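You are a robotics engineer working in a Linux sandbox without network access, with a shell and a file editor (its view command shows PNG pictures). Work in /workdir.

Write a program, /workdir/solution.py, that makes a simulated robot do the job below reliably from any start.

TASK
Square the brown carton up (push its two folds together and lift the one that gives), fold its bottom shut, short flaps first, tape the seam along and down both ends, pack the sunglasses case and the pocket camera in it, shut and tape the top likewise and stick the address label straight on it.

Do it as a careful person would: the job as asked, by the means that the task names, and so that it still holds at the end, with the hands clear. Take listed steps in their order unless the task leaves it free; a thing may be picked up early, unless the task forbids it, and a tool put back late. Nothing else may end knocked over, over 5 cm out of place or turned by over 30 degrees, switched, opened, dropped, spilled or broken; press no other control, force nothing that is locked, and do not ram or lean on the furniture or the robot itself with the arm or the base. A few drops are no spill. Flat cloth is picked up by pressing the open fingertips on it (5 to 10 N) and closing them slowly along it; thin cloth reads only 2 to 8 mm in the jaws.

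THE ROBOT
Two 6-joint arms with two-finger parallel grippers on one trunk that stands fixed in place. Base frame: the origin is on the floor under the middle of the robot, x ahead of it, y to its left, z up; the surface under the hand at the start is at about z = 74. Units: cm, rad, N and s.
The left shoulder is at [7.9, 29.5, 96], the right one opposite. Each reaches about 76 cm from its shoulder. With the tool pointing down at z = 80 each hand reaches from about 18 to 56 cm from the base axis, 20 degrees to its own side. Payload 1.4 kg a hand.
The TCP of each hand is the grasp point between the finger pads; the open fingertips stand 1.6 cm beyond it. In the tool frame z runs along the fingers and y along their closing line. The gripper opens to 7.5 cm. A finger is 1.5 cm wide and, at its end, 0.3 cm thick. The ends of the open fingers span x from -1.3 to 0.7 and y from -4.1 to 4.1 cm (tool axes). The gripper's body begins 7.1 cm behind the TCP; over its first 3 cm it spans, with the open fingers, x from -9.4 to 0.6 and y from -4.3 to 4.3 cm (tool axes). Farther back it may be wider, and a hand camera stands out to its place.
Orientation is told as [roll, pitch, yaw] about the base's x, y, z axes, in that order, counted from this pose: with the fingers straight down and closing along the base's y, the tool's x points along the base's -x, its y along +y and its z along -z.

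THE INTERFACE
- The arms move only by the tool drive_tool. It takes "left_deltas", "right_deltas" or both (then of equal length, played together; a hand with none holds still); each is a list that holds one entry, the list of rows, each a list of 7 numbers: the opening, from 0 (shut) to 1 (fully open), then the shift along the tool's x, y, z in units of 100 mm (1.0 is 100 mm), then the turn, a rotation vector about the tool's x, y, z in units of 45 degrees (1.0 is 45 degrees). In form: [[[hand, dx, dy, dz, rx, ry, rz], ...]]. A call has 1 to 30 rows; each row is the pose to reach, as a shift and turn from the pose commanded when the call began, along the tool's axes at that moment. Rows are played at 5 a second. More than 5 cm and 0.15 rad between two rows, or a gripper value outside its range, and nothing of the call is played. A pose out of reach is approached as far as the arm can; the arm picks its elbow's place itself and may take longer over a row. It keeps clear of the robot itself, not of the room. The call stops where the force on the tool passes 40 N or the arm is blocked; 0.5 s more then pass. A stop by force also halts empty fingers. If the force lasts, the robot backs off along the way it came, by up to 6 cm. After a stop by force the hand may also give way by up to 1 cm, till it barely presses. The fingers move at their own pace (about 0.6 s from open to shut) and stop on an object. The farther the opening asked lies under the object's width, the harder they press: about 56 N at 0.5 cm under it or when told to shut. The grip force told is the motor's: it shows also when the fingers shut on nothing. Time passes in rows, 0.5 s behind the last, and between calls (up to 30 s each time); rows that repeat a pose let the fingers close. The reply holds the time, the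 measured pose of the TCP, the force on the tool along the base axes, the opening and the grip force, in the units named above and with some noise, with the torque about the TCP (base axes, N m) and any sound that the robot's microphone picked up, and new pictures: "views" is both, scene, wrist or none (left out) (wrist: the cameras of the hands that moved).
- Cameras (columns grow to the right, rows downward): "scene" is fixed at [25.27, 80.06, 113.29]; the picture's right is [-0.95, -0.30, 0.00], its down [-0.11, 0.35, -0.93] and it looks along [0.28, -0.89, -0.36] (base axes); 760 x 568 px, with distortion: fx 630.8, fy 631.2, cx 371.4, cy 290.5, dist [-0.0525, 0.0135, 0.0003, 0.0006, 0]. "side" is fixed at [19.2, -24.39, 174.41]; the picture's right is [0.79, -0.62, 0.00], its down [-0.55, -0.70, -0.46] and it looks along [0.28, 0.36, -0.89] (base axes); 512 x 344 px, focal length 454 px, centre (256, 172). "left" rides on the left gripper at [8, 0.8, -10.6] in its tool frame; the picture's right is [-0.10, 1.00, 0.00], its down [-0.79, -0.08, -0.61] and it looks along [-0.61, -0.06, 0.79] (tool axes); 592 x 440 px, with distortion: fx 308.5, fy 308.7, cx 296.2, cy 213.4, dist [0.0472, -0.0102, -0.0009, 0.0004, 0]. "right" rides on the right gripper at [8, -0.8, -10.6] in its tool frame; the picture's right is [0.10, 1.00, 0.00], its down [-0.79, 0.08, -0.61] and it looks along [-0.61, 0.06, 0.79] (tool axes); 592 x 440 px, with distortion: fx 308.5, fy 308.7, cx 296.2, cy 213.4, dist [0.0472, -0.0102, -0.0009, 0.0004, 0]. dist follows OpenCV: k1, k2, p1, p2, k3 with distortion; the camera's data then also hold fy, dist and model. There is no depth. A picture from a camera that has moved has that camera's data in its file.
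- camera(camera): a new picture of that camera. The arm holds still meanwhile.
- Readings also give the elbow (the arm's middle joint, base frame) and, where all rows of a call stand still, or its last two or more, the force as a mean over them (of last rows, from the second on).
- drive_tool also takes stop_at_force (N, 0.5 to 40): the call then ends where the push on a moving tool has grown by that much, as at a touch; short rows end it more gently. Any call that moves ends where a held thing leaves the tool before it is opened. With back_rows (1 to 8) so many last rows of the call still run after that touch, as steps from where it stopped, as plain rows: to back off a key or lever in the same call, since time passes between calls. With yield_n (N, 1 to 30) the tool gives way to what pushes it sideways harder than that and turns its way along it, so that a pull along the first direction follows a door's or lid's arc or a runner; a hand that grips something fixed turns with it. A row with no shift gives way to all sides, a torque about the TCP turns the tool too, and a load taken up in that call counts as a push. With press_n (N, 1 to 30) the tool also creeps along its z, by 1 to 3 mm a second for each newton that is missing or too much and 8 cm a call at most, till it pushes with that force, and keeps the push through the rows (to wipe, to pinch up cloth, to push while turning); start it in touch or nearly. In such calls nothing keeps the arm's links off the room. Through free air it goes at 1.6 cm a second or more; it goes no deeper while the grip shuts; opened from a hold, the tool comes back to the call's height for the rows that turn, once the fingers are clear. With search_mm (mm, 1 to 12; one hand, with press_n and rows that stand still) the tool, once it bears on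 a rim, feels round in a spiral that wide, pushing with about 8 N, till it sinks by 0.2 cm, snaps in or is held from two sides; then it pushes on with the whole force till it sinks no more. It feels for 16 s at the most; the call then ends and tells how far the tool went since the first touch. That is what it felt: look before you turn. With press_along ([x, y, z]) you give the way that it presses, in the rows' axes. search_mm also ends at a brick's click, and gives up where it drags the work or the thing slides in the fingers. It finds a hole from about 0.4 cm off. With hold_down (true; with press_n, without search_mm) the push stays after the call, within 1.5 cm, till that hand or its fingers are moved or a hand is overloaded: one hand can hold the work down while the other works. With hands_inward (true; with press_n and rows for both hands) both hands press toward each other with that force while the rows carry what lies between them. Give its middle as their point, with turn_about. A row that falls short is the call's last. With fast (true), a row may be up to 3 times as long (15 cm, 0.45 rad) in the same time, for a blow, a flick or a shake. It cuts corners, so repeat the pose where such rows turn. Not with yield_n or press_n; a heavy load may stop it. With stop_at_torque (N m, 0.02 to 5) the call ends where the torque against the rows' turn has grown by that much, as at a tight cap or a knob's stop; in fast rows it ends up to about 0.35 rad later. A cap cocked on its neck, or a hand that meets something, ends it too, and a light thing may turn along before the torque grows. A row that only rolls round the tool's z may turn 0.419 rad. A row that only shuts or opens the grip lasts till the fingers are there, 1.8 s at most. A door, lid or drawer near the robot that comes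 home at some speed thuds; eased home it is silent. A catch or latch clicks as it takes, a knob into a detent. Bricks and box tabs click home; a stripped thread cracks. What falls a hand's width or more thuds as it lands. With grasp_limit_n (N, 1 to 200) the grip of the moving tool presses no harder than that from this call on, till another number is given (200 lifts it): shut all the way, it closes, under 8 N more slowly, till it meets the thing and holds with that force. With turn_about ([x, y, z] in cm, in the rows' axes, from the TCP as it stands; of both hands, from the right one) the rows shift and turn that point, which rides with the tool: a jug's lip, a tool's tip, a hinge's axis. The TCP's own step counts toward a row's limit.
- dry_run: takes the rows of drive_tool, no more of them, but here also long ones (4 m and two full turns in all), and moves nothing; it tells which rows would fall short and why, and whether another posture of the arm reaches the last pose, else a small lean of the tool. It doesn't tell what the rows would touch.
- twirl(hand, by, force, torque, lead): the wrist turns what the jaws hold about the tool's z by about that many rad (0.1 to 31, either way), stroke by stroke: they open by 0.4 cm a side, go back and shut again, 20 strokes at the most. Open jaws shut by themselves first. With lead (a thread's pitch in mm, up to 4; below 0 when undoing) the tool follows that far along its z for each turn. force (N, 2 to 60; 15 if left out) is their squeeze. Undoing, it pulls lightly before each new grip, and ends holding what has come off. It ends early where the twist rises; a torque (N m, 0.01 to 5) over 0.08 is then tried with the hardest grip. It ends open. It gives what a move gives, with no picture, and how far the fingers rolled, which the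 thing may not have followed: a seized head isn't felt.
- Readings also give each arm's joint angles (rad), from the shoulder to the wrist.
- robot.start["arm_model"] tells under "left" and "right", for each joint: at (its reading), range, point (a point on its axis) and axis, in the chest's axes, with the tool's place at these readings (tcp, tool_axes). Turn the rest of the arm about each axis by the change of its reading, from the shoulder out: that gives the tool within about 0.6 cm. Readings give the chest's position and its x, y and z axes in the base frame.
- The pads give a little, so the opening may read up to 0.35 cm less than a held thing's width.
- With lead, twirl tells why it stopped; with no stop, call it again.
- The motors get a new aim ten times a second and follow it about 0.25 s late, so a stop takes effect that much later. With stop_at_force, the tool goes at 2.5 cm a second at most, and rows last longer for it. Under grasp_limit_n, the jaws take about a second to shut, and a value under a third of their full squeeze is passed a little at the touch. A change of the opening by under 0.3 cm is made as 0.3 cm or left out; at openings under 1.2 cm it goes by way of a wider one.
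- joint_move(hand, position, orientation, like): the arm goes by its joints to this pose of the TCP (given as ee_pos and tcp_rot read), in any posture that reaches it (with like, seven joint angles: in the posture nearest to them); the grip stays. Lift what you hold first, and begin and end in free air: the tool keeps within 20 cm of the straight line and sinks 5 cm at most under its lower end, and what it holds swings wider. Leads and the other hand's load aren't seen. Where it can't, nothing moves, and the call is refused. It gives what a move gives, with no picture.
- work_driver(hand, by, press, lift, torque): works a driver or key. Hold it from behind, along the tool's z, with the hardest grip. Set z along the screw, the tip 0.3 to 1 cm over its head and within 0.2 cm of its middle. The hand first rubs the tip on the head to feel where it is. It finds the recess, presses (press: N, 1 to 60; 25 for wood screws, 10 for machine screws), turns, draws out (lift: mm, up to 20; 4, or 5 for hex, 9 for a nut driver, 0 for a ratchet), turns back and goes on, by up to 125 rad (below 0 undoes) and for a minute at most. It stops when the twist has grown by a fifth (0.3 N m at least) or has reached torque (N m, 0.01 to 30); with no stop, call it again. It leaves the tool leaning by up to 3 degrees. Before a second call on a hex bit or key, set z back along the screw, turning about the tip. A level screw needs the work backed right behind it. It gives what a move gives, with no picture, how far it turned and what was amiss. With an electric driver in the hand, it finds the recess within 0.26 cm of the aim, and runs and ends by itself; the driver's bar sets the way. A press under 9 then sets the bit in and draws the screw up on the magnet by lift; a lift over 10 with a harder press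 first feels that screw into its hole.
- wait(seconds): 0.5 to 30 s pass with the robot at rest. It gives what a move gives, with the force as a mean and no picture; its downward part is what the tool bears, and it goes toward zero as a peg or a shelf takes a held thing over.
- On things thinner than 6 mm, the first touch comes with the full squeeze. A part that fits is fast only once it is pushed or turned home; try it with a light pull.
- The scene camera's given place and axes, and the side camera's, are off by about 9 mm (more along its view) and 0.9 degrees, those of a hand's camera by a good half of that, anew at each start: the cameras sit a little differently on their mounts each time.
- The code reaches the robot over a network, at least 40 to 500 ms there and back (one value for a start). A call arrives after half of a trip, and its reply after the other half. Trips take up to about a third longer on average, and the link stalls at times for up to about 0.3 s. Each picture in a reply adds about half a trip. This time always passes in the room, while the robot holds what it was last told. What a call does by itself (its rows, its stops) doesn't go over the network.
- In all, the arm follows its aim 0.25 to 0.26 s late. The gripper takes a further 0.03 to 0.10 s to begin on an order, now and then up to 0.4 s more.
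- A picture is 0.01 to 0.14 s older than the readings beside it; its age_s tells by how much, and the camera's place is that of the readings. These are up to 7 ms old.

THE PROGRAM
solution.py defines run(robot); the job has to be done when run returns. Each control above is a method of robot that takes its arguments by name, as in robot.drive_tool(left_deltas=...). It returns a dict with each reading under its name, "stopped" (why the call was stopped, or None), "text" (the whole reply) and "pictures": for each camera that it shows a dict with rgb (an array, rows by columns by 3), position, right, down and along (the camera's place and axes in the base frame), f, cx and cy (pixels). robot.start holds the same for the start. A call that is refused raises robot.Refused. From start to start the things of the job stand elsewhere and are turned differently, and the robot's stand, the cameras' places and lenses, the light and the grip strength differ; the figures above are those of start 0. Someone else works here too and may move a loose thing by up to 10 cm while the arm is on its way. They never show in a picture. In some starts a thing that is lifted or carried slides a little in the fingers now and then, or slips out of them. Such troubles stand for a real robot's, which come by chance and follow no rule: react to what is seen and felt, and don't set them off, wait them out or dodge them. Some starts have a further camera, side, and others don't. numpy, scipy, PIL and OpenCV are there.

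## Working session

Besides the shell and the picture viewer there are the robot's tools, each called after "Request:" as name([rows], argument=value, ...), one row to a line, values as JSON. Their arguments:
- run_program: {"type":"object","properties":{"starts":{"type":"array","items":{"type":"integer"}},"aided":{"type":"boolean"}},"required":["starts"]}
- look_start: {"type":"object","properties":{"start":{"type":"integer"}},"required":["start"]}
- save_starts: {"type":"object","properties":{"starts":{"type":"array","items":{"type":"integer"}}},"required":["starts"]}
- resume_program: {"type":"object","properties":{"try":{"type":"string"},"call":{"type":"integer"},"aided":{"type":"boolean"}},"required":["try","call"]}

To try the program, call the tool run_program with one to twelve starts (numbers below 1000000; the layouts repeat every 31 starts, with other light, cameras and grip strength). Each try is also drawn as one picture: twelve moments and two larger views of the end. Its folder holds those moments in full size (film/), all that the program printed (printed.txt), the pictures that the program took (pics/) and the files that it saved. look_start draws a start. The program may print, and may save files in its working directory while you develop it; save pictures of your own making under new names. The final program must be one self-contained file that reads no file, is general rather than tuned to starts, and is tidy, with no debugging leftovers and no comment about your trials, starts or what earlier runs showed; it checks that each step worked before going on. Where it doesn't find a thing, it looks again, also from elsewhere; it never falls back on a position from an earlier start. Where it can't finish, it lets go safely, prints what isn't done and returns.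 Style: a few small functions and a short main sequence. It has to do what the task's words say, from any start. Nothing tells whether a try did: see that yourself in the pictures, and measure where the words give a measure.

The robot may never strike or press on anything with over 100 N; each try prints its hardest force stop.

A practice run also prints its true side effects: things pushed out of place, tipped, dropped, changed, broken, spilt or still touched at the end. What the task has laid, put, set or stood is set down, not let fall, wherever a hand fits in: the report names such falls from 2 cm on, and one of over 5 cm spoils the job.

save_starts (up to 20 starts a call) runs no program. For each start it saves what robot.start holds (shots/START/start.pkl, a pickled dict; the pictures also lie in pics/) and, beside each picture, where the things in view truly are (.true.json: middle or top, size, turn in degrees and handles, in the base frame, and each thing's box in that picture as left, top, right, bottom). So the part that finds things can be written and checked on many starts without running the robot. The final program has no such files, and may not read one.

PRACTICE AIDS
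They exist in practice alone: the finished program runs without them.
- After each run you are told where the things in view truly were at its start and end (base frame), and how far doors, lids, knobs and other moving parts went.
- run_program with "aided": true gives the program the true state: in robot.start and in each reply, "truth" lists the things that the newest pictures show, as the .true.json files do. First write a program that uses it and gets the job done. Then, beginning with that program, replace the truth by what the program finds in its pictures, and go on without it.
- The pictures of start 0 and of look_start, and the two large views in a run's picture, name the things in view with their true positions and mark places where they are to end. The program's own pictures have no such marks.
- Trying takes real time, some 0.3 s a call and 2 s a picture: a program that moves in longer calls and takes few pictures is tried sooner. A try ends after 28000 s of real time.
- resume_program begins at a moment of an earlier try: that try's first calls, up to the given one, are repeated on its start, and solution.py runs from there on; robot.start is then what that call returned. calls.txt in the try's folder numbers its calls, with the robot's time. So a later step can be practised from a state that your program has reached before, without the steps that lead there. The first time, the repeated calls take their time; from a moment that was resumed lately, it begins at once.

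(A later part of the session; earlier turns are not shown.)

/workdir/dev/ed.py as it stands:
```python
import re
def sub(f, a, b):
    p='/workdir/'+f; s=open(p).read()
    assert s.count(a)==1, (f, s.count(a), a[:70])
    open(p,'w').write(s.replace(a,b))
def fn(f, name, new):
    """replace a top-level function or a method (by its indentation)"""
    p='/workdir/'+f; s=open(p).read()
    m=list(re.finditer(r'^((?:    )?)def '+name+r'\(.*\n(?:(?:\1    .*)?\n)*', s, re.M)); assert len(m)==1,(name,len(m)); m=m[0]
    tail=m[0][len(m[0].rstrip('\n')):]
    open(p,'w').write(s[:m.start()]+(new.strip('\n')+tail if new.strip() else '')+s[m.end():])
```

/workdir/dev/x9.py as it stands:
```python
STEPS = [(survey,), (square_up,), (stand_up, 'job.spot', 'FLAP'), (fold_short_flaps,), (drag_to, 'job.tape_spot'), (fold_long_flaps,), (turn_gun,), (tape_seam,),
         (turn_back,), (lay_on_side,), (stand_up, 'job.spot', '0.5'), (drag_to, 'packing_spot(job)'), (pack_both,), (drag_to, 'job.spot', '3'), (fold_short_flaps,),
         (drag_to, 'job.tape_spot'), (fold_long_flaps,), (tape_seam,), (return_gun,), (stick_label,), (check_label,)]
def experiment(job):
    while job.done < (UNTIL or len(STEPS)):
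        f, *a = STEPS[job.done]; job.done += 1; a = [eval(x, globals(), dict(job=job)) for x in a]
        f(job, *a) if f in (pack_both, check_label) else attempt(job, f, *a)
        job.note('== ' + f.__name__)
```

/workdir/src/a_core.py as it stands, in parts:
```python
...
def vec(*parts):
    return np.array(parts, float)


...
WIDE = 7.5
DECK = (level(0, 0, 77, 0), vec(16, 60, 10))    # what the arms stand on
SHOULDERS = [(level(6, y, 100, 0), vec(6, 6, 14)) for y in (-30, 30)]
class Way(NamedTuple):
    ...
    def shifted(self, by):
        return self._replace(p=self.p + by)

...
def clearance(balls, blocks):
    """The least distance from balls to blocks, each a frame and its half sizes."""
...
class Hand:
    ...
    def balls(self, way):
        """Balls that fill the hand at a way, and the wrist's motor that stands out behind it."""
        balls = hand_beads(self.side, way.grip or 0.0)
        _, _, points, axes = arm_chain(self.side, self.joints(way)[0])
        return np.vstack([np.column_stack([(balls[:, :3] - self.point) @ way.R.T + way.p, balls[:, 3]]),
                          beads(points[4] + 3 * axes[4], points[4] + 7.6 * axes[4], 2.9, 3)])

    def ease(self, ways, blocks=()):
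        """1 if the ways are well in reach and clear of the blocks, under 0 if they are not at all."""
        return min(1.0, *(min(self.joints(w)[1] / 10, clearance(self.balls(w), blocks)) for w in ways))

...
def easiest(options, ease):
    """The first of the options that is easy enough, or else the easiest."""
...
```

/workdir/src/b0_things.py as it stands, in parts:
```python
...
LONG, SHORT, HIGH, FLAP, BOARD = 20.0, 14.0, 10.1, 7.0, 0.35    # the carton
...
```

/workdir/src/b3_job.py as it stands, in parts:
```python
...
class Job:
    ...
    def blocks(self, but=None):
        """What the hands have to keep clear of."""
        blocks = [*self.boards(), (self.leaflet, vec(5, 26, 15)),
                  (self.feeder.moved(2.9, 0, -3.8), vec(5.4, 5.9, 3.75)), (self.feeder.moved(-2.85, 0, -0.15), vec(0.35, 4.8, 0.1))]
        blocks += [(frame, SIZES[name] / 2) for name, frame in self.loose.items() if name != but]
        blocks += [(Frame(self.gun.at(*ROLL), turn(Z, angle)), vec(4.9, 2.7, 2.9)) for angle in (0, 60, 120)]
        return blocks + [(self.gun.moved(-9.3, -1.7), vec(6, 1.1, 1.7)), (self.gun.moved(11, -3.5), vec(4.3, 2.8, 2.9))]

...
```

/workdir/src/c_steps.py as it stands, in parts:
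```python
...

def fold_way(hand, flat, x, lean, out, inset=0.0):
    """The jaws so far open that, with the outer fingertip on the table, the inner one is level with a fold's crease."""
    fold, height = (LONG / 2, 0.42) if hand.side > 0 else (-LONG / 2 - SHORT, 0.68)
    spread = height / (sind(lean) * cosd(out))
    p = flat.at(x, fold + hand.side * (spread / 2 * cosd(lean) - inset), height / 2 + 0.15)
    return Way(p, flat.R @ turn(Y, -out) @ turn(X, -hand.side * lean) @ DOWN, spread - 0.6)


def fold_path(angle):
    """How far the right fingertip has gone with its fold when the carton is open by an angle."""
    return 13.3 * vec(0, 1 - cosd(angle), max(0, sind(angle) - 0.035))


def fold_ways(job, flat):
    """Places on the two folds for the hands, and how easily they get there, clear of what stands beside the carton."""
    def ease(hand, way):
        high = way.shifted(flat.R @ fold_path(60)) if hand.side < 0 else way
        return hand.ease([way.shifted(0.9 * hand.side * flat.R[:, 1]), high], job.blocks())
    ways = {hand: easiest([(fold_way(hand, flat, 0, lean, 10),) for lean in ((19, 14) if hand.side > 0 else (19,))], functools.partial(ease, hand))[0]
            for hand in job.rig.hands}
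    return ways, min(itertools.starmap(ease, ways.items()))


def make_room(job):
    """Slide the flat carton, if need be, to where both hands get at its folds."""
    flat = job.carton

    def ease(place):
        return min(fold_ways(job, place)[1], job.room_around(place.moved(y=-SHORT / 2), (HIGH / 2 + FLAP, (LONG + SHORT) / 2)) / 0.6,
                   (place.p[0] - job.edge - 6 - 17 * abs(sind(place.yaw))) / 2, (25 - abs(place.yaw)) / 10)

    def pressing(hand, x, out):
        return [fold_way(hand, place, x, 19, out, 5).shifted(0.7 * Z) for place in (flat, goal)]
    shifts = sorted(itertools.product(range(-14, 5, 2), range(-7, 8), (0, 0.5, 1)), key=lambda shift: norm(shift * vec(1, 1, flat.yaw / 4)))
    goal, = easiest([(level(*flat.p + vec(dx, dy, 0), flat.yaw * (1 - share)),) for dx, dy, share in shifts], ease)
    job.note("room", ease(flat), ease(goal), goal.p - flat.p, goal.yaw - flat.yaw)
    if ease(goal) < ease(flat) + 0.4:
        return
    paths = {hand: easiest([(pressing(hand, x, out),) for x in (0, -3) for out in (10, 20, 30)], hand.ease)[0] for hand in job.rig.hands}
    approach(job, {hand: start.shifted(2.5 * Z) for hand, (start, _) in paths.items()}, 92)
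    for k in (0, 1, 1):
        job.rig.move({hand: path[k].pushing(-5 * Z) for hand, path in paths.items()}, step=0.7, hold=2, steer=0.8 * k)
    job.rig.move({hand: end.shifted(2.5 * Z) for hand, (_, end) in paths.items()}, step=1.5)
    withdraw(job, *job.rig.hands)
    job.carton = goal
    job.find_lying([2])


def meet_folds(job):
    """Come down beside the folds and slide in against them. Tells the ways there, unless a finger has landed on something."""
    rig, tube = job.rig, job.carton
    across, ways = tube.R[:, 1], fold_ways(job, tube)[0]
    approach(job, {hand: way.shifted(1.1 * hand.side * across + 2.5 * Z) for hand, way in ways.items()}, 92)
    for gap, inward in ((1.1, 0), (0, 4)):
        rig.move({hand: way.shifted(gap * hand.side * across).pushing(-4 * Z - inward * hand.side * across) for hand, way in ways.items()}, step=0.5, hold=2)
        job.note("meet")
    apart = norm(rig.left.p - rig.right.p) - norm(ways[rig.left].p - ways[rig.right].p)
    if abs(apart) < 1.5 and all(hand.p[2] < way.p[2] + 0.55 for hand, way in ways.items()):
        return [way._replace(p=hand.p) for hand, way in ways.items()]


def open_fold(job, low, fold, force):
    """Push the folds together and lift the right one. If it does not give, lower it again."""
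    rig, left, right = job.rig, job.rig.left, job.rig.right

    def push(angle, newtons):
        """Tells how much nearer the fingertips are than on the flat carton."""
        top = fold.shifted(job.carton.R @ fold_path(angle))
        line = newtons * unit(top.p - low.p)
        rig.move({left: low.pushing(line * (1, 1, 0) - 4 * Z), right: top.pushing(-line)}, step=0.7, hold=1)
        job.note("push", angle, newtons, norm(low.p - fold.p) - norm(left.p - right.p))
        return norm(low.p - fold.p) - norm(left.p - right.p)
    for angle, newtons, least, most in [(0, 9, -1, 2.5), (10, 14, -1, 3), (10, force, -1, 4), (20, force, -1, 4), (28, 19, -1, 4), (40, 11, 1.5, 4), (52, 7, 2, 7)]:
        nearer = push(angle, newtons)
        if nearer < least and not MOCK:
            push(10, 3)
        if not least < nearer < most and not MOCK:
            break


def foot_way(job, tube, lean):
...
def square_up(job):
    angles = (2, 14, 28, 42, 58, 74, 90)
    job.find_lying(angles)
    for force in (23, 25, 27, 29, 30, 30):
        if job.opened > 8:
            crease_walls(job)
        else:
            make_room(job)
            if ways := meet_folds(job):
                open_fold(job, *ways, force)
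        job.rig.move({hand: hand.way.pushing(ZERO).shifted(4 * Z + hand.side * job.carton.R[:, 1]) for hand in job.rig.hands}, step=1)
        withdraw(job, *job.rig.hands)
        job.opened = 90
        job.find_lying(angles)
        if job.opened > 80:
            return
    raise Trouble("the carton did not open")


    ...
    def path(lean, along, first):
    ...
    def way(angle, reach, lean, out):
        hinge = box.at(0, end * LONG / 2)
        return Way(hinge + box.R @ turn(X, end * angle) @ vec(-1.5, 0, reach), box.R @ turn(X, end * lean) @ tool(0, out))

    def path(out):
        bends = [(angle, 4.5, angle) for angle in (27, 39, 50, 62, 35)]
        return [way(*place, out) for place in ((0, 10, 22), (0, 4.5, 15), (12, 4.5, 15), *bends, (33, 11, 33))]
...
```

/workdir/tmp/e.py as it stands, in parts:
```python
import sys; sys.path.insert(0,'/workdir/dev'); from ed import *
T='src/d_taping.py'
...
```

```bash
cd /workdir && python3 - <<'E'
import sys; sys.path.insert(0,'/workdir/dev')
from ed import *
f='src/c_steps.py'
sub(f,'''def fold_way(hand, flat, x, lean, out, inset=0.0):''','''def fold_way(hand, flat, x, lean, out, inset=0.0, higher=0.0):''')
sub(f,'''(-LONG / 2 - SHORT, 0.68)''','''(-LONG / 2 - SHORT, 0.6 + higher)''')
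fn(f,'fold_ways','''def fold_ways(job, flat, higher=0.0):
    """Places on the two folds for the hands, and how easily they get there, clear of what stands beside the carton."""
    def ease(hand, way):
        high = way.shifted(flat.R @ fold_path(60)) if hand.side < 0 else way
        return hand.ease([way.shifted(0.9 * hand.side * flat.R[:, 1]), high], job.blocks())
    postures = {job.rig.left: ((19, 10), (14, 10), (19, 0)), job.rig.right: ((19, 10), (19, 0))}
    ways = {hand: easiest([(fold_way(hand, flat, 0, lean, out, higher=higher),) for lean, out in options], functools.partial(ease, hand))[0]
            for hand, options in postures.items()}
    return ways, min(itertools.starmap(ease, ways.items()))
''')
sub(f,"for x in (0, -3) for out in (10, 20, 30)]","for x in (0, -3) for out in (10, 0, 20, 30)]")
sub(f,"def meet_folds(job):","def meet_folds(job, higher):")
sub(f,"fold_ways(job, tube)[0]","fold_ways(job, tube, higher)[0]")
sub(f,'''If it does not give, lower it again."""''','''If it does not give, lower it again. Tells whether the finger slid off."""''')
sub(f,'''        if not least < nearer < most and not MOCK:
            break
''','''        if not least < nearer < most and not MOCK:
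            break
    return nearer >= most
''')
sub(f,'''    angles = (2, 14, 28, 42, 58, 74, 90)
''','''    angles, higher = (2, 14, 28, 42, 58, 74, 90), 0.0
''')
sub(f,'''            if ways := meet_folds(job):
                open_fold(job, *ways, force)
''','''            if ways := meet_folds(job, higher):
                higher += -0.1 if open_fold(job, *ways, force) else 0.06
''')
sub('src/a_core.py','vec(16, 60, 10))','vec(16.5, 60, 10))')
sub('src/a_core.py','clearance(self.balls(w), blocks))','clearance(self.balls(w), [DECK, *blocks]))')
E
grep -n DECK src/* dev/*.py dev/mock | cut -c1-220; cat src/e_packing.py src/f_label.py
```

```text
src/a_core.py:128:DECK = (level(0, 0, 77, 0), vec(16.5, 60, 10))    # what the arms stand on
src/a_core.py:276:        return min(1.0, *(min(self.joints(w)[1] / 10, clearance(self.balls(w), [DECK, *blocks])) for w in ways))
src/c_steps.py:240:    before, start, lifted, *ways = path(*easiest(options, lambda *option: hand.ease(path(*option), [DECK])))
src/c_steps.py:330:    over, start, end, free = path(*easiest(options, lambda *option: hand.ease(path(*option), [DECK])))
src/c_steps.py:414:        return min(hand.ease([on_short_wall(hand, place, R, gap=gap) for gap in (1.5, 2.8)], [(place, CARTON), DECK]) for place in places[::4])
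src/c_steps.py:435:            return hand.ease([on_short_wall(hand, place, R, gap=2.8) for place, R in zip(places, axes)], job.blocks() + [DECK])
src/d_taping.py:57:    shift_gun(job, place(*easiest(options, lambda *option: job.rig.left.ease([handle_grip(place(*option))], [DECK]))))
src/f_label.py:38:            return min(hand.joints(way.shifted(8 * Z))[1] / 8, hand.ease([way], [(box.moved(z=-HIGH / 2 - 0.3), CARTON), DECK]) / 0.7)
src/f_label.py:47:        return min(reach, clearance(hand.balls(way), job.blocks("label") + [DECK]) / 0.1, laying(hand, *pinch[:2])[0]) if reach > 0 else reach - 10
src/f_label.py:119:        return min(gap_between(hand.balls(way), holder.balls(holder.way)) / 3, hand.ease([way, way.shifted(4 * Z)], [DECK]))
dev/body.py:17:            c=[clearance(B[i:i+1],[DECK]) for i in range(len(B))]; i=np.argmin(c)
dev/mock:33:                    N=A[h][np.linalg.norm(A[h][:,:3]-s.c[h][0],axis=1)<26]; s.low(h[0]+'.deck',M['clearance'](N,[M['DECK']]),0.5)


# ---------------------------------------------------------------- packing

PACKING_TILT = -13    # lifts the hand's camera clear of the short flap
GRIP_HEIGHT = {"case": 1.5, "camera": 0.9}    # of the fingertips over the item's underside


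def item_grip(job, name, box):
    """The grip across an item that comes nearest to the hand's tilt in the carton, and how easily the hand gets there."""
    hand, item = job.rig.right, job.loose[name]
    blocks = job.blocks(name) + [(box.moved(z=(FLAP - HIGH) / 2), CARTON + (1, 1, FLAP / 2 + 0.5))]

    def way(flip, lean, sideways):
        R = item.R @ turn(Y, sideways) @ tool(flip, lean)
        return Way(item.at(z=GRIP_HEIGHT[name] - SIZES[name][2] / 2 + abs(sideways) / 25) + abs(sideways) / 50 * R[:, 2], R, WIDE)

    def ease(*option):
        grip = way(*option)
        reach = hand.joints(grip.shifted(3 * Z))[1] / 3
        return min(reach, clearance(hand.balls(grip), blocks) / 0.3) if reach > 0 else reach - 10
    options = itertools.product((90, -90), (PACKING_TILT, -5, 3, 11, 20), (0, -8, 8, -16, 16, -24, 24, -32, 32, -40, 40))
    option = easiest(sorted(options, key=lambda option: 2 * option[1] + abs(option[2])), ease)
    return way(*option), min(ease(*option), 1.6 - (2 * (option[1] - PACKING_TILT) + abs(option[2])) / 50)


def in_carton(box, x, height, lean, grip=0.0):
    """The fingertips over the carton's floor, with the wrist leaning back from the far wall."""
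    return Way(box.at(x, 2, BOARD + height - HIGH), box.R @ turn(Y, -lean) @ tool(-90, PACKING_TILT), grip)


def packing_spot(job):
    """The free place nearest to the work spot where the right hand gets at the items and fits down into the carton."""
    def ease(spot):
        if not job.is_free(spot, 4.5, 1.5):
            return -100
        box = spot.moved(z=HIGH + BOARD)
        ways = [in_carton(box, *way) for way in ((0.5, 1.5, 9), (0.5, 8, 8), (3.3, 1, 15), (5, 5.5, 18), (-1.2, 2.5, 6))]
        reach = min(job.rig.right.joints(way)[1] for way in ways) / 4
        return min(reach, *(item_grip(job, name, box)[1] for name in GRIP_HEIGHT)) if reach > 0 else reach - 50
    shifts = sorted(itertools.product((2, 0, -2, -4, -6), range(10, -12, -2), (25, 35, 45, 55)), key=lambda shift: norm((shift - vec(0, 0, 35)) / (1, 1, 4)))
    spot, = easiest([(level(*job.spot.at(dx, dy), yaw),) for dx, dy, yaw in shifts], ease)
    job.note("spot", spot.p - job.spot.p, spot.yaw, ease(spot), *(item_grip(job, name, spot.moved(z=HIGH + BOARD))[1] for name in GRIP_HEIGHT))
    return spot


def take_item(job, name):
    """Lift an item off the tray. Tells the grip that it was taken with."""
    hand, item = job.rig.right, job.find_loose(name)
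    grip = item_grip(job, name, job.carton)[0]
    approach(job, {hand: above(hand, grip, grip.p[2] + 7)}, 98)
    job.expect_unmoved(hand, name, item)
    hand.move(grip.shifted(3 * Z), grip, step=2, hold=1)
    expect(norm(hand.miss()) < 1.2, f"the fingers did not get round the {name}")
    hand.set_jaws(0, grasp_limit_n=30)
    job.note("gripped", job.where(name))
    expect(hand.holds(SIZES[name][0], 0.5), f"the {name} is not in the jaws")
    hand.move(grip.jaws(0).shifted(3 * Z), above(hand, grip.jaws(0), 98), step=2.5)
    return grip.jaws(0)


def lower_item(job, name, x, lean):
    hand, box, height = job.rig.right, job.carton, GRIP_HEIGHT[name]
    over, inside = (above(hand, in_carton(box, 0.5, 10, 8), TABLE + HIGH + up) for up in (FLAP + 6, 4))
    job.rig.travel({hand: over})
    hand.settle(over)
    job.note("over")
    for way in (inside, in_carton(box, 0.7, 8, 8), in_carton(box, x, height + 4.4, lean), in_carton(box, x, height + 0.2, lean)):
        hand.move(way, step=1.5, hold=1, steer=0.3)
        job.note("down", job.where(name))
        if hand.miss()[2] < -2:
            hand.back_off(3 * Z)
            hand.move(over)
            return False
    return True


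def pack(job, name, x, lean):
    """Set an item down on the carton's floor. If it does not get there, lay it back."""
    hand, box = job.rig.right, job.find_upright()
    grip = take_item(job, name)
    if not lower_item(job, name, x, lean):
        job.rig.travel({hand: above(hand, grip, 98)})
        hand.move(grip.shifted(3 * Z), grip, step=2, hold=1)
        raise Trouble(f"the {name} did not go down into the carton")
    hand.set_jaws(SIZES[name][0] + 0.7)
    del job.loose[name]
    job.note("released", job.where(name))
    hand.move(in_carton(box, x, 5.5, lean, None), step=2)


def slide_case_aside(job):
    """Draw the case to the near wall, which makes room for the camera."""
    places = ((1.5, 5.5, 10), (4.8, 5.5, 20), (4.8, 2.5, 20), (-1.2, 2.5, 6), (-0.5, 5.5, 6))
    job.rig.right.move(*(in_carton(job.carton, *place) for place in places), step=1.2)
    job.note("slid", job.where("case"))


def leave_carton(job):
    hand, way = job.rig.right, in_carton(job.carton, 0.5, 8, 8, 2)
    hand.move(way, above(hand, way, TABLE + HIGH + 4), above(hand, way, TABLE + HIGH + FLAP + 3), step=2)
    withdraw(job, hand)


def pack_both(job):
    attempt(job, pack, "case", 0.5, 10)
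    slide_case_aside(job)
    leave_carton(job)
    attempt(job, pack, "camera", 3.3, 17)
    leave_carton(job)


# ---------------------------------------------------------------- the label

OFF_SEAM = 2.3
PINCHED_AT, BENDS_AT, SAG = -4.4, -1.9, 14    # along the label; degrees that it hangs beyond the jaws' slope


class Pinch(NamedTuple):
    """How the jaws hold the label's end: turned from end-on toward a side, and sloping along it and across it."""
    turned: float
    roll: float
    pitch: float
    twist: float

    def way(self, label):
        R = label.R @ turn(Y, self.pitch) @ tool(self.turned, 90 - self.twist, self.roll)
        return Way(label.at(PINCHED_AT, -2 * sind(self.turned), 0.1), R, 0)

    def hanging(self, way):
        """The label as it hangs from the jaws."""
        R = way.R @ tool(self.turned, 90, self.roll).T
        return Frame(way.p + R @ vec(BENDS_AT - PINCHED_AT, 2 * sind(self.turned), 0), R @ turn(Y, SAG)).moved(-BENDS_AT)

    def resting_on(self, label):
        """The shut jaws, as high as their slope lifts the end of a label that lies flat."""
        way = self.way(label)
        held = self.hanging(way)
        return way.shifted((label.p[2] - min(held.at(BENDS_AT, y)[2] for y in (-LABEL_WIDTH / 2, LABEL_WIDTH / 2))) * Z)


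def label_plan(job, label, box):
    """The hand and pinch that bend the label least and reach both feeder and carton, the goal, and the pinch there."""
    @functools.cache
    def laying(hand, turned, roll):
        def ease(goal, pinch):
            way = pinch.resting_on(goal)
            return min(hand.joints(way.shifted(8 * Z))[1] / 8, hand.ease([way], [(box.moved(z=-HIGH / 2 - 0.3), CARTON), DECK]) / 0.7)
        goals = [Frame(box.at(x, 0, 0.45), box.R @ turn(Z, -90 * hand.side)) for x in (OFF_SEAM, -OFF_SEAM)]
        options = [(goal, Pinch(turned, roll, pitch, twist)) for twist in (0, 10, 20, 30) for pitch in (25, 35, 15) for goal in goals]
        option = easiest(options, ease)
        return ease(*option), *option

    def ease(hand, pinch):
        way = pinch.way(label).jaws(2.5)
        reach = min(hand.joints(w)[1] for w in (way, way.shifted(-3 * way.R[:, 2]), way.shifted(3 * Z))) / 6
        return min(reach, clearance(hand.balls(way), job.blocks("label") + [DECK]) / 0.1, laying(hand, *pinch[:2])[0]) if reach > 0 else reach - 10

    def awkwardness(option):
        hand, pinch = option
        return np.degrees(np.arccos(abs(pinch.way(label).R[2, 1]))) + abs(pinch.turned) / 2 + 20 * (hand.side > 0)
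    pinches = itertools.product(range(-105, 106, 15), (-90, 90), (15, 25, 35), (0, 10, 20, 30))
    hand, pinch = easiest(sorted(itertools.product(job.rig.hands, itertools.starmap(Pinch, pinches)), key=awkwardness), ease)
    job.note("plan", hand.name, *pinch, round(ease(hand, pinch), 1), *laying(hand, *pinch[:2])[2][2:], round(box.local(laying(hand, *pinch[:2])[1].p)[0]), round(laying(hand, *pinch[:2])[1].yaw))
    return hand, pinch, *laying(hand, *pinch[:2])[1:]


def take_label(job, hand, pinch, label):
    way = pinch.way(label).jaws(2.5)
    before = way.shifted(-3 * way.R[:, 2])
    approach(job, {hand: before}, 96)
    hand.settle(before)
    job.snap(hand.name)
    hand.move(way, step=1, hold=1, steer=0.5)
    job.note("at label", job.lab())
    shut = pinch.resting_on(label)
    hand.move(shut.jaws(0), step=0.5, hold=4, grasp_limit_n=20)
    job.note("pinched", job.lab())
    hand.move(shut.shifted(3 * Z), above(hand, shut, 99), step=1.5)
    job.note("lifted", job.lab())


def facing_way(hand, thing, clear_of):
    """A pose whose camera looks at a flat thing as squarely as the arm allows."""
    way = functools.partial(viewing_way, thing.p)

    def ease(*option):
        return min(hand.ease([way(*option)]), gap_between(hand.balls(way(*option)), clear_of) / 5, way(*option).p[2] - 96)
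    options = itertools.product(range(0, 360, 20), (30, 42, 54), (36, 30))
    return way(*easiest(sorted(options, key=lambda option: tool(*option[:2])[:, 2] @ thing.R[:, 2]), ease))


def lay_label(job, hand, pinch, goal):
    """Line the hanging label up by the other hand's camera, set its far corner down, and lower the rest."""
    def low_corner(label):
        downhill = -np.copysign(1, label.R[2, 1]) * label.R[:, 1]
        return label.at(LABEL_LENGTH / 2) + LABEL_WIDTH / 2 * downhill, downhill
    hover = pinch.way(goal)
    hover = hover.shifted((goal.p[2] + 3 - low_corner(pinch.hanging(hover))[0][2]) * Z)
    job.rig.travel({hand: above(hand, hover, 99)})
    hand.settle(hover)
    job.rig.travel({hand.other: facing_way(hand.other, pinch.hanging(hover), hand.balls(hover))})
    label = job.find_hanging_label(hand.other, pinch.hanging(hover))
    corner, downhill = low_corner(label)
    straighten = turn(Z, heading(goal.R[:, 1]) - heading(label.R[:, 1]))
    arm, downhill = straighten @ (hover.p - corner), straighten @ downhill
    pivot = goal.at(LABEL_LENGTH / 2) + LABEL_WIDTH / 2 * unit(downhill * (1, 1, 0))
    axis = straighten @ label.R[:, 1]
    slope = np.degrees(np.arctan2(arm @ np.cross(goal.R[:, 0], axis), -arm @ goal.R[:, 0]))
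    ways = [Way(pivot + turn(axis, angle - slope) @ arm, straighten @ hover.R) for angle in np.linspace(slope, 7, 5)]
    job.note("hanging", job.lab(), heading(straighten[:, 0]), slope)
    hand.settle(ways[0].shifted(2 * Z))
    for way in ways:
        hand.move(way, step=1, hold=1, steer=0.5)
        job.note("lay", job.lab())


def dab(hand, way):
    hand.move(way.shifted(2 * Z), hold=1, steer=0.8)
    hand.move(way.pushing(-7 * Z), step=1, hold=3)


def press_label(job, holder, goal):
    """Pin the label's far end, take the jaws off it, and press it on all over."""
    hand, point = holder.other, goal.at(3.8) + 2 * holder.way.R[:, 2] @ goal.R[:, 1] * goal.R[:, 1]
    leaving = holder.way.shifted(-3 * unit(holder.way.R[:, 2] * (1, 1, 0))).jaws(1.2)

    def ease(way):
        return min(gap_between(hand.balls(way), holder.balls(holder.way)) / 3, hand.ease([way, way.shifted(4 * Z)], [DECK]))
    outward = heading(point - shoulder(hand.side))
    way, = easiest([(Way(point, tool(outward + aside, lean), 0),) for lean in (20, 35, 50) for aside in (0, 30, -30, 60, -60)], ease)
    job.rig.travel({hand: above(hand, way.shifted(-8 * way.R[:, 2]), 96)})
    dab(hand, way)
    job.note("pressed", job.lab())
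    holder.set_jaws(1.2)
    holder.move(leaving, step=0.7, hold=1)
    job.note("let go", job.lab())
    holder.move(above(holder, leaving.shifted(-3 * leaving.R[:, 2]), 97))
    job.rig.travel({holder: rest_way(holder, 15)})
    holder.aside = True
    for along, across in itertools.product((3.8, 0, -3.8), (-2.2, 2.2)):
        hand.move(hand.way.pushing(ZERO).shifted(2 * Z))
        dab(hand, way._replace(p=goal.at(along, across)))
    job.note("dabbed", job.lab())
    hand.move(hand.way.pushing(ZERO).shifted(2 * Z))
    withdraw(job, hand)


def stick_label(job):
    label, box = job.find_loose("label"), job.find_upright()
    hand, taking, goal, laying = label_plan(job, label, box)
    take_label(job, hand, taking, label)
    lay_label(job, hand, laying, goal)
    press_label(job, hand, goal)
    job.label = goal


def check_label(job):
    box = job.find_upright()
    label = job.find("label", label_parts, job.label, job.rig.hands, span=4)[0]
    expect(abs(wrap(label.yaw - box.yaw, 90)) < 10 and norm(label.p - box.p) < 5, "the label does not sit straight on the carton")
```

```bash
cd /workdir && sed -i 's/, \[DECK\])/)/; s/, DECK\])/])/; s/job.blocks() + \[DECK\]/job.blocks()/' src/c_steps.py src/d_taping.py src/f_label.py && grep -n DECK src/* | cut -c1-120; dev/mock 0 22 25 8 2>&1 | cut -c1-400 | tail -20; Q=crease,flaps dev/mk x9.py
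```

```text
src/a_core.py:128:DECK = (level(0, 0, 77, 0), vec(16.5, 60, 10))    # what the arms stand on
src/a_core.py:276:        return min(1.0, *(min(self.joints(w)[1] / 10, clearance(self.balls(w), [DECK, *blocks])) for w
src/f_label.py:47:        return min(reach, clearance(hand.balls(way), job.blocks("label") + [DECK]) / 0.1, laying(hand,
 | AttributeError: 'NoneType' object has no attribute 'at' |   File "sol", line 990, in fold_way |   File "sol", line 1004, in fold_ways |   File "sol", line 1914, in experiment |   File "sol", line 1908, in run | Traceback (most recent call last):
 | AttributeError: 'NoneType' object has no attribute 'at' |   File "sol", line 990, in fold_way |   File "sol", line 1004, in fold_ways |   File "sol", line 1914, in experiment |   File "sol", line 1908, in run | Traceback (most recent call last):
 | AttributeError: 'NoneType' object has no attribute 'at' |   File "sol", line 990, in fold_way |   File "sol", line 1004, in fold_ways |   File "sol", line 1914, in experiment |   File "sol", line 1908, in run | Traceback (most recent call last):
 | AttributeError: 'NoneType' object has no attribute 'at' |   File "sol", line 990, in fold_way |   File "sol", line 1004, in fold_ways |   File "sol", line 1914, in experiment |   File "sol", line 1908, in run | Traceback (most recent call last):
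calls 0 seconds 0.0
```

```bash
cd /workdir && sed -i 's/job.blocks("label") + \[DECK\])/[DECK, *job.blocks("label")])/' src/f_label.py; Q=crease,flaps dev/mk x9.py; dev/mock 0 22 25 8 2>&1 | cut -c1-400 | tail -20
```

```text
calls 532 seconds 935.2
grip_gun l.things 4 0:-0.1@1379 8:-0.1@1379 22:-0.1@1379 25:-0.1@1379
release_gun l.things 4 0:-1.5@1391 8:-1.5@1391 22:-1.5@1391 25:-1.5@1391
take_item r.reach 1 0:1.7@1621
take_item r.things 1 0:-0.9@1616
stand_up r.deck 1 22:0.0@1160
pin_carton r.deck 2 22:-0.1@1528 25:-0.1@1528
fold_long_flaps r.reach 1 8:0.2@1286
pin_carton r.reach 1 8:0.1@1526
lay_strip r.reach 1 8:0.1@1548
```

Request:
run_program(starts=[56,53,39,31], aided=true)

```text
start 56: the program ran to its end; ended at 1484 s after 942 calls; force stops 0; side effects: none; picture: runs/073_start56/film.png
truly, at the start (base frame, cm): brown carton middle [42.3, 9.9, 74.2], turned -91.0 degrees; sunglasses case middle [52.4, -28.2, 77.1], turned 91.0 degrees; brown carton inside top [37.8, 10.0, 81.3], turned -91.0 degrees; pocket camera middle [60.7, -28.0, 76.9], turned 91.0 degrees; address label middle [40.6, -28.5, 82.7], turned 91.0 degrees; brown carton front bottom flap middle [33.7, 10.1, 74.2], turned to 0.0 degrees (shut 90.0, open 0.0); brown carton left bottom flap middle [34.1, 13.1, 74.8], turned to 0.0 degrees (shut 90.0, open 0.0); brown carton back bottom flap middle [33.4, -3.9, 75.1], turned to 0.0 degrees (shut 90.0, open 0.0); brown carton right bottom flap middle [33.7, -6.9, 74.4], turned to -0.0 degrees (shut 90.0, open 0.0); brown carton left wall middle [42.4, 12.9, 74.8], turned to 2.0 degrees (shut 90.0, open 0.0); brown carton back wall middle [42.0, -4.1, 75.1], turned to 178.0 degrees (shut 90.0, open 0.0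); brown carton right wall middle [41.9, -7.1, 74.4], turned to 2.0 degrees (shut 90.0, open 0.0); label feeder middle [38.0, -28.6, 78.9], turned 91.0 degrees; brown carton left top flap middle [50.6, 12.7, 74.8], turned to 0.0 degrees (shut 90.0, open 0.0); brown carton front top flap middle [50.9, 9.7, 74.2], turned to 0.0 degrees (shut 90.0, open 0.0); brown carton back top flap middle [50.6, -4.3, 75.1], turned to 0.0 degrees (shut 90.0, open 0.0)
truly, at the end (base frame, cm): brown carton middle [49.9, -13.3, 79.8], turned -136.0 degrees; sunglasses case middle [44.2, -4.4, 77.0], turned 45.0 degrees; brown carton inside top [44.7, -8.3, 75.3], turned -136.0 degrees; pocket camera middle [49.0, -9.6, 76.7], turned 44.0 degrees; address label middle [40.7, -28.7, 82.7], turned 91.0 degrees; brown carton right top flap middle [40.1, -12.6, 84.8], turned to 89.8 degrees (shut 90.0, open 0.0); brown carton right wall middle [37.4, -15.3, 80.3], turned to 88.5 degrees (shut 90.0, open 0.0); brown carton back top flap middle [42.3, -5.5, 84.8], turned to 90.1 degrees (shut 90.0, open 0.0); brown carton front top flap middle [47.6, -10.5, 84.9], turned to 88.8 degrees (shut 90.0, open 0.0); label feeder middle [38.1, -28.8, 78.9], turned 91.0 degrees; brown carton back wall middle [39.7, -3.2, 79.7], turned to 91.5 degrees (shut 90.0, open 0.0); brown carton left top flap middle [49.8, -3.5, 84.1], turned to 89.8 degrees (shut 90.0, open 0.0); brown carton back bottom flap middle [42.0, -5.9, 74.7], turned to 89.9 degrees (shut 90.0, open 0.0); blue tape gun middle [42.8, 31.8, 78.1], turned -9.0 degrees; brown carton front bottom flap middle [47.2, -10.9, 74.7], turned to 90.0 degrees (shut 90.0, open 0.0); tape gun board middle [43.9, 31.7, 74.6], turned -98.0 degrees
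truly, parts that move: brown carton front bottom flap turns from 90 (shut) to 0 (open) degrees: 0 at the start, 0 to 90.4 on the way, 90 at the end; brown carton left bottom flap turns from 90 (shut) to 0 (open) degrees: 0 at the start, 0 to 147.3 on the way, 89.7 at the end; brown carton back bottom flap turns from 90 (shut) to 0 (open) degrees: 0 at the start, -24.1 to 90.4 on the way, 89.9 at the end; brown carton right bottom flap turns from 90 (shut) to 0 (open) degrees: -0 at the start, -0.1 to 147.5 on the way, 89.7 at the end; brown carton left wall turns from 90 (shut) to 0 (open) degrees: 2 at the start, 2 to 135 on the way, 88.5 at the end; brown carton back wall turns from 90 (shut) to 0 (open) degrees: 178 at the start, 45 to 178 on the way, 91.5 at the end; brown carton right wall turns from 90 (shut) to 0 (open) degrees: 2 at the start, 2 to 135 on the way, 88.5 at the end; brown carton left top flap turns from 90 (shut) to 0 (open) degrees: 0 at the start, 0 to 138.1 on the way, 89.8 at the end

start 53: the program ran to its end; ended at 1604 s after 974 calls; force stops 0; side effects: none; picture: runs/073_start53/film.png
truly, at the start (base frame, cm): brown carton middle [37.5, 17.0, 74.2], turned -109.0 degrees; sunglasses case middle [41.8, -22.9, 77.1], turned 114.0 degrees; brown carton inside top [33.3, 18.4, 81.3], turned -109.0 degrees; pocket camera middle [49.4, -19.5, 76.9], turned 114.0 degrees; address label middle [31.0, -27.6, 82.7], turned 114.0 degrees; label feeder middle [28.6, -28.7, 78.9], turned 114.0 degrees; brown carton back bottom flap middle [24.9, 6.5, 75.1], turned to 0.0 degrees (shut 90.0, open 0.0); brown carton back wall middle [33.0, 3.7, 75.1], turned to 178.0 degrees (shut 90.0, open 0.0); brown carton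 front bottom flap middle [29.3, 19.8, 74.2], turned to 0.0 degrees (shut 90.0, open 0.0); brown carton left bottom flap middle [30.6, 22.5, 74.8], turned to 0.0 degrees (shut 90.0, open 0.0); brown carton left wall middle [38.5, 19.9, 74.8], turned to 2.0 degrees (shut 90.0, open 0.0); brown carton right bottom flap middle [24.3, 3.5, 74.4], turned to -0.0 degrees (shut 90.0, open 0.0); brown carton back top flap middle [41.2, 1.0, 75.1], turned to 0.0 degrees (shut 90.0, open 0.0); brown carton front top flap middle [45.7, 14.3, 74.2], turned to 0.0 degrees (shut 90.0, open 0.0); brown carton left top flap middle [46.3, 17.2, 74.8], turned to 0.0 degrees (shut 90.0, open 0.0); brown carton right top flap middle [39.9, -1.7, 74.4], turned to -0.0 degrees (shut 90.0, open 0.0)
truly, at the end (base frame, cm): brown carton middle [49.9, -8.6, 80.4], turned -126.0 degrees; sunglasses case middle [42.6, -0.1, 77.0], turned 56.0 degrees; brown carton inside top [44.2, -4.7, 75.5], turned -126.0 degrees; pocket camera middle [48.6, -5.4, 77.2], turned 56.0 degrees; address label middle [31.0, -27.6, 82.7], turned 114.0 degrees; brown carton right top flap middle [39.9, -9.6, 84.9], turned to 89.8 degrees (shut 90.0, open 0.0); brown carton right wall middle [38.0, -12.8, 80.3], turned to 88.9 degrees (shut 90.0, open 0.0); label feeder middle [28.6, -28.7, 78.9], turned 114.0 degrees; brown carton back top flap middle [40.8, -2.3, 84.8], turned to 90.2 degrees (shut 90.0, open 0.0); brown carton front top flap middle [46.8, -6.2, 85.2], turned to 90.1 degrees (shut 90.0, open 0.0); brown carton back wall middle [38.1, -0.5, 79.5], turned to 91.1 degrees (shut 90.0, open 0.0); brown carton left top flap middle [47.7, 1.1, 84.4], turned to 89.8 degrees (shut 90.0, open 0.0);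 lost property board middle [37.7, -24.7, 74.6], turned 114.0 degrees; brown carton back bottom flap middle [41.1, -2.9, 74.7], turned to 90.0 degrees (shut 90.0, open 0.0); brown carton left wall middle [49.9, 3.7, 79.6], turned to 88.9 degrees (shut 90.0, open 0.0); brown carton front bottom flap middle [47.1, -6.9, 75.1], turned to 90.0 degrees (shut 90.0, open 0.0)
truly, parts that move: brown carton back bottom flap turns from 90 (shut) to 0 (open) degrees: 0 at the start, -15.1 to 90.4 on the way, 90 at the end; brown carton back wall turns from 90 (shut) to 0 (open) degrees: 178 at the start, 45 to 178 on the way, 91.1 at the end; brown carton front bottom flap turns from 90 (shut) to 0 (open) degrees: 0 at the start, 0 to 90.4 on the way, 90 at the end; brown carton left bottom flap turns from 90 (shut) to 0 (open) degrees: 0 at the start, 0 to 147.8 on the way, 89.7 at the end; brown carton left wall turns from 90 (shut) to 0 (open) degrees: 2 at the start, 2 to 135 on the way, 88.9 at the end; brown carton right bottom flap turns from 90 (shut) to 0 (open) degrees: -0 at the start, -0 to 148.6 on the way, 89.7 at the end; brown carton back top flap turns from 90 (shut) to 0 (open) degrees: 0 at the start, -1.5 to 90.3 on the way, 90.2 at the end; brown carton front top flap turns from 90 (shut) to 0 (open) degrees: 0 at the start, -3.1 to 90.4 on the way, 90.1 at the end

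start 39: the program ran to its end; ended at 1092 s after 642 calls; force stops 0; side effects: parcel is still touched; picture: runs/073_start39/film.png
truly, at the start (base frame, cm): brown carton middle [53.0, 26.6, 74.2], turned -109.0 degrees; sunglasses case middle [49.9, -12.2, 77.1], turned -88.0 degrees; brown carton inside top [48.8, 28.0, 81.3], turned -109.0 degrees; pocket camera middle [41.6, -12.4, 76.9], turned -88.0 degrees; address label middle [61.7, -11.8, 82.7], turned -88.0 degrees; brown carton back bottom flap middle [40.3, 16.1, 75.1], turned to 0.0 degrees (shut 90.0, open 0.0); brown carton right bottom flap middle [39.8, 13.1, 74.4], turned to -0.0 degrees (shut 90.0, open 0.0); brown carton back wall middle [48.5, 13.3, 75.1], turned to 178.0 degrees (shut 90.0, open 0.0); brown carton front bottom flap middle [44.8, 29.3, 74.2], turned to 0.0 degrees (shut 90.0, open 0.0); brown carton left bottom flap middle [46.2, 32.1, 74.8], turned to 0.0 degrees (shut 90.0, open 0.0); brown carton back top flap middle [56.7, 10.5, 75.1], turned to 0.0 degrees (shut 90.0, open 0.0); brown carton right top flap middle [55.4, 7.8, 74.4], turned to -0.0 degrees (shut 90.0, open 0.0); brown carton left wall middle [54.0, 29.4, 74.8], turned to 2.0 degrees (shut 90.0, open 0.0); brown carton front top flap middle [61.2, 23.8, 74.2], turned to 0.0 degrees (shut 90.0, open 0.0); brown carton left top flap middle [61.8, 26.8, 74.8], turned to 0.0 degrees (shut 90.0, open 0.0)
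truly, at the end (base frame, cm): brown carton middle [25.8, 5.8, 83.1], turned -141.0 degrees; sunglasses case middle [49.9, -12.2, 77.1], turned -88.0 degrees; brown carton inside top [26.4, -0.2, 89.0], turned -141.0 degrees; pocket camera middle [41.6, -12.5, 76.9], turned -88.0 degrees; address label middle [61.7, -11.8, 82.7], turned -88.0 degrees; brown carton left bottom flap middle [30.5, 3.4, 92.2], turned to 89.9 degrees (shut 90.0, open 0.0); brown carton back bottom flap middle [27.3, -3.6, 90.3], turned to 90.2 degrees (shut 90.0, open 0.0); brown carton front bottom flap middle [24.5, 2.8, 88.3], turned to 90.1 degrees (shut 90.0, open 0.0); brown carton left wall middle [35.7, 5.2, 90.1], turned to 87.4 degrees (shut 90.0, open 0.0); brown carton right bottom flap middle [21.6, -4.2, 85.9], turned to 89.9 degrees (shut 90.0, open 0.0); brown carton back wall middle [31.8, -6.5, 87.3], turned to 92.6 degrees (shut 90.0, open 0.0); brown carton right wall middle [21.9, -6.0, 80.3], turned to 87.4 degrees (shut 90.0, open 0.0); brown carton left top flap middle [40.5, 5.2, 83.4], turned to 0.0 degrees (shut 90.0, open 0.0); brown carton back top flap middle [36.8, -6.5, 80.3], turned to 0.8 degrees (shut 90.0, open 0.0); brown carton front top flap middle [30.8, 5.7, 76.0], turned to 0.7 degrees (shut 90.0, open 0.0); brown carton right top flap middle [26.6, -6.0, 73.6], turned to -0.0 degrees (shut 90.0, open 0.0)
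truly, parts that move: brown carton back bottom flap turns from 90 (shut) to 0 (open) degrees: 0 at the start, -6 to 90.3 on the way, 90.2 at the end; brown carton right bottom flap turns from 90 (shut) to 0 (open) degrees: -0 at the start, -0 to 148.1 on the way, 89.9 at the end; brown carton back wall turns from 90 (shut) to 0 (open) degrees: 178 at the start, 45 to 178 on the way, 92.6 at the end; brown carton front bottom flap turns from 90 (shut) to 0 (open) degrees: 0 at the start, -3.5 to 90.4 on the way, 90.1 at the end; brown carton left bottom flap turns from 90 (shut) to 0 (open) degrees: 0 at the start, 0 to 147.1 on the way, 89.9 at the end; brown carton back top flap turns from 90 (shut) to 0 (open) degrees: 0 at the start, -4.5 to 2.1 on the way, 0.8 at the end; brown carton right top flap turns from 90 (shut) to 0 (open) degrees: -0 at the start, -0 to -0 on the way, -0 at the end; brown carton left wall turns from 90 (shut) to 0 (open) degrees: 2 at the start, 2 to 135 on the way, 87.4 at the end

start 31: the program ran to its end; ended at 889 s after 537 calls; force stops 1, the hardest at 40 N; side effects: none; picture: runs/073_start31/film.png
truly, at the start (base frame, cm): brown carton middle [47.4, 25.4, 74.2], turned -90.0 degrees; sunglasses case middle [64.2, -14.2, 77.1], turned 96.0 degrees; brown carton inside top [42.9, 25.4, 81.3], turned -90.0 degrees; pocket camera middle [72.4, -13.3, 76.9], turned 96.0 degrees; address label middle [52.4, -15.5, 82.7], turned 96.0 degrees; brown carton front bottom flap middle [38.7, 25.4, 74.2], turned to 0.0 degrees (shut 90.0, open 0.0); brown carton left bottom flap middle [39.1, 28.4, 74.8], turned to 0.0 degrees (shut 90.0, open 0.0); brown carton back bottom flap middle [38.7, 11.4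, 75.1], turned to 0.0 degrees (shut 90.0, open 0.0); brown carton left wall middle [47.4, 28.4, 74.8], turned to 2.0 degrees (shut 90.0, open 0.0); brown carton back wall middle [47.4, 11.4, 75.1], turned to 178.0 degrees (shut 90.0, open 0.0); brown carton left top flap middle [55.6, 28.4, 74.8], turned to 0.0 degrees (shut 90.0, open 0.0); brown carton front top flap middle [56.0, 25.4, 74.2], turned to 0.0 degrees (shut 90.0, open 0.0); brown carton back top flap middle [56.0, 11.4, 75.1], turned to 0.0 degrees (shut 90.0, open 0.0); brown carton right top flap middle [55.6, 8.4, 74.4], turned to -0.0 degrees (shut 90.0, open 0.0); blue tape gun middle [51.2, 46.6, 78.1], turned 6.0 degrees; label feeder middle [49.9, -15.8, 78.9], turned 96.0 degrees
truly, at the end (base frame, cm): brown carton middle [40.6, 13.0, 86.1], turned -135.0 degrees; sunglasses case middle [64.2, -14.2, 77.1], turned 96.0 degrees; brown carton inside top [45.7, 7.9, 90.6], turned -135.0 degrees; pocket camera middle [72.4, -13.3, 76.9], turned 96.0 degrees; address label middle [52.4, -15.5, 82.7], turned 96.0 degrees; brown carton front bottom flap middle [43.1, 10.4, 91.2], turned to 90.3 degrees (shut 90.0, open 0.0); brown carton right bottom flap middle [40.8, 2.9, 90.8], turned to 90.2 degrees (shut 90.0, open 0.0); brown carton right wall middle [38.2, 0.5, 86.1], turned to 87.5 degrees (shut 90.0, open 0.0); brown carton back bottom flap middle [47.8, 4.9, 91.2], turned to 90.4 degrees (shut 90.0, open 0.0); brown carton left bottom flap middle [50.1, 12.4, 90.8], turned to 90.2 degrees (shut 90.0, open 0.0); brown carton front top flap middle [40.6, 13.0, 77.5], turned to -1.1 degrees (shut 90.0, open 0.0); brown carton right top flap middle [38.2, 0.5, 77.9], turned to -0.1 degrees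 (shut 90.0, open 0.0); brown carton left wall middle [52.7, 14.8, 86.1], turned to 87.5 degrees (shut 90.0, open 0.0); brown carton back wall middle [50.3, 2.3, 86.1], turned to 92.5 degrees (shut 90.0, open 0.0); label feeder middle [49.9, -15.8, 78.9], turned 96.0 degrees; brown carton left top flap middle [52.7, 14.8, 77.9], turned to 1.2 degrees (shut 90.0, open 0.0)
truly, parts that move: brown carton front bottom flap turns from 90 (shut) to 0 (open) degrees: 0 at the start, -3.2 to 90.4 on the way, 90.3 at the end; brown carton left bottom flap turns from 90 (shut) to 0 (open) degrees: 0 at the start, 0 to 146.2 on the way, 90.2 at the end; brown carton back bottom flap turns from 90 (shut) to 0 (open) degrees: 0 at the start, -7.1 to 90.4 on the way, 90.4 at the end; brown carton left wall turns from 90 (shut) to 0 (open) degrees: 2 at the start, 2 to 135 on the way, 87.5 at the end; brown carton back wall turns from 90 (shut) to 0 (open) degrees: 178 at the start, 45 to 178 on the way, 92.5 at the end; brown carton left top flap turns from 90 (shut) to 0 (open) degrees: 0 at the start, 0 to 4.9 on the way, 1.2 at the end; brown carton front top flap turns from 90 (shut) to 0 (open) degrees: 0 at the start, -2.1 to 2.7 on the way, -1.1 at the end; brown carton back top flap turns from 90 (shut) to 0 (open) degrees: 0 at the start, 0 to 3.4 on the way, 1.8 at the end
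```

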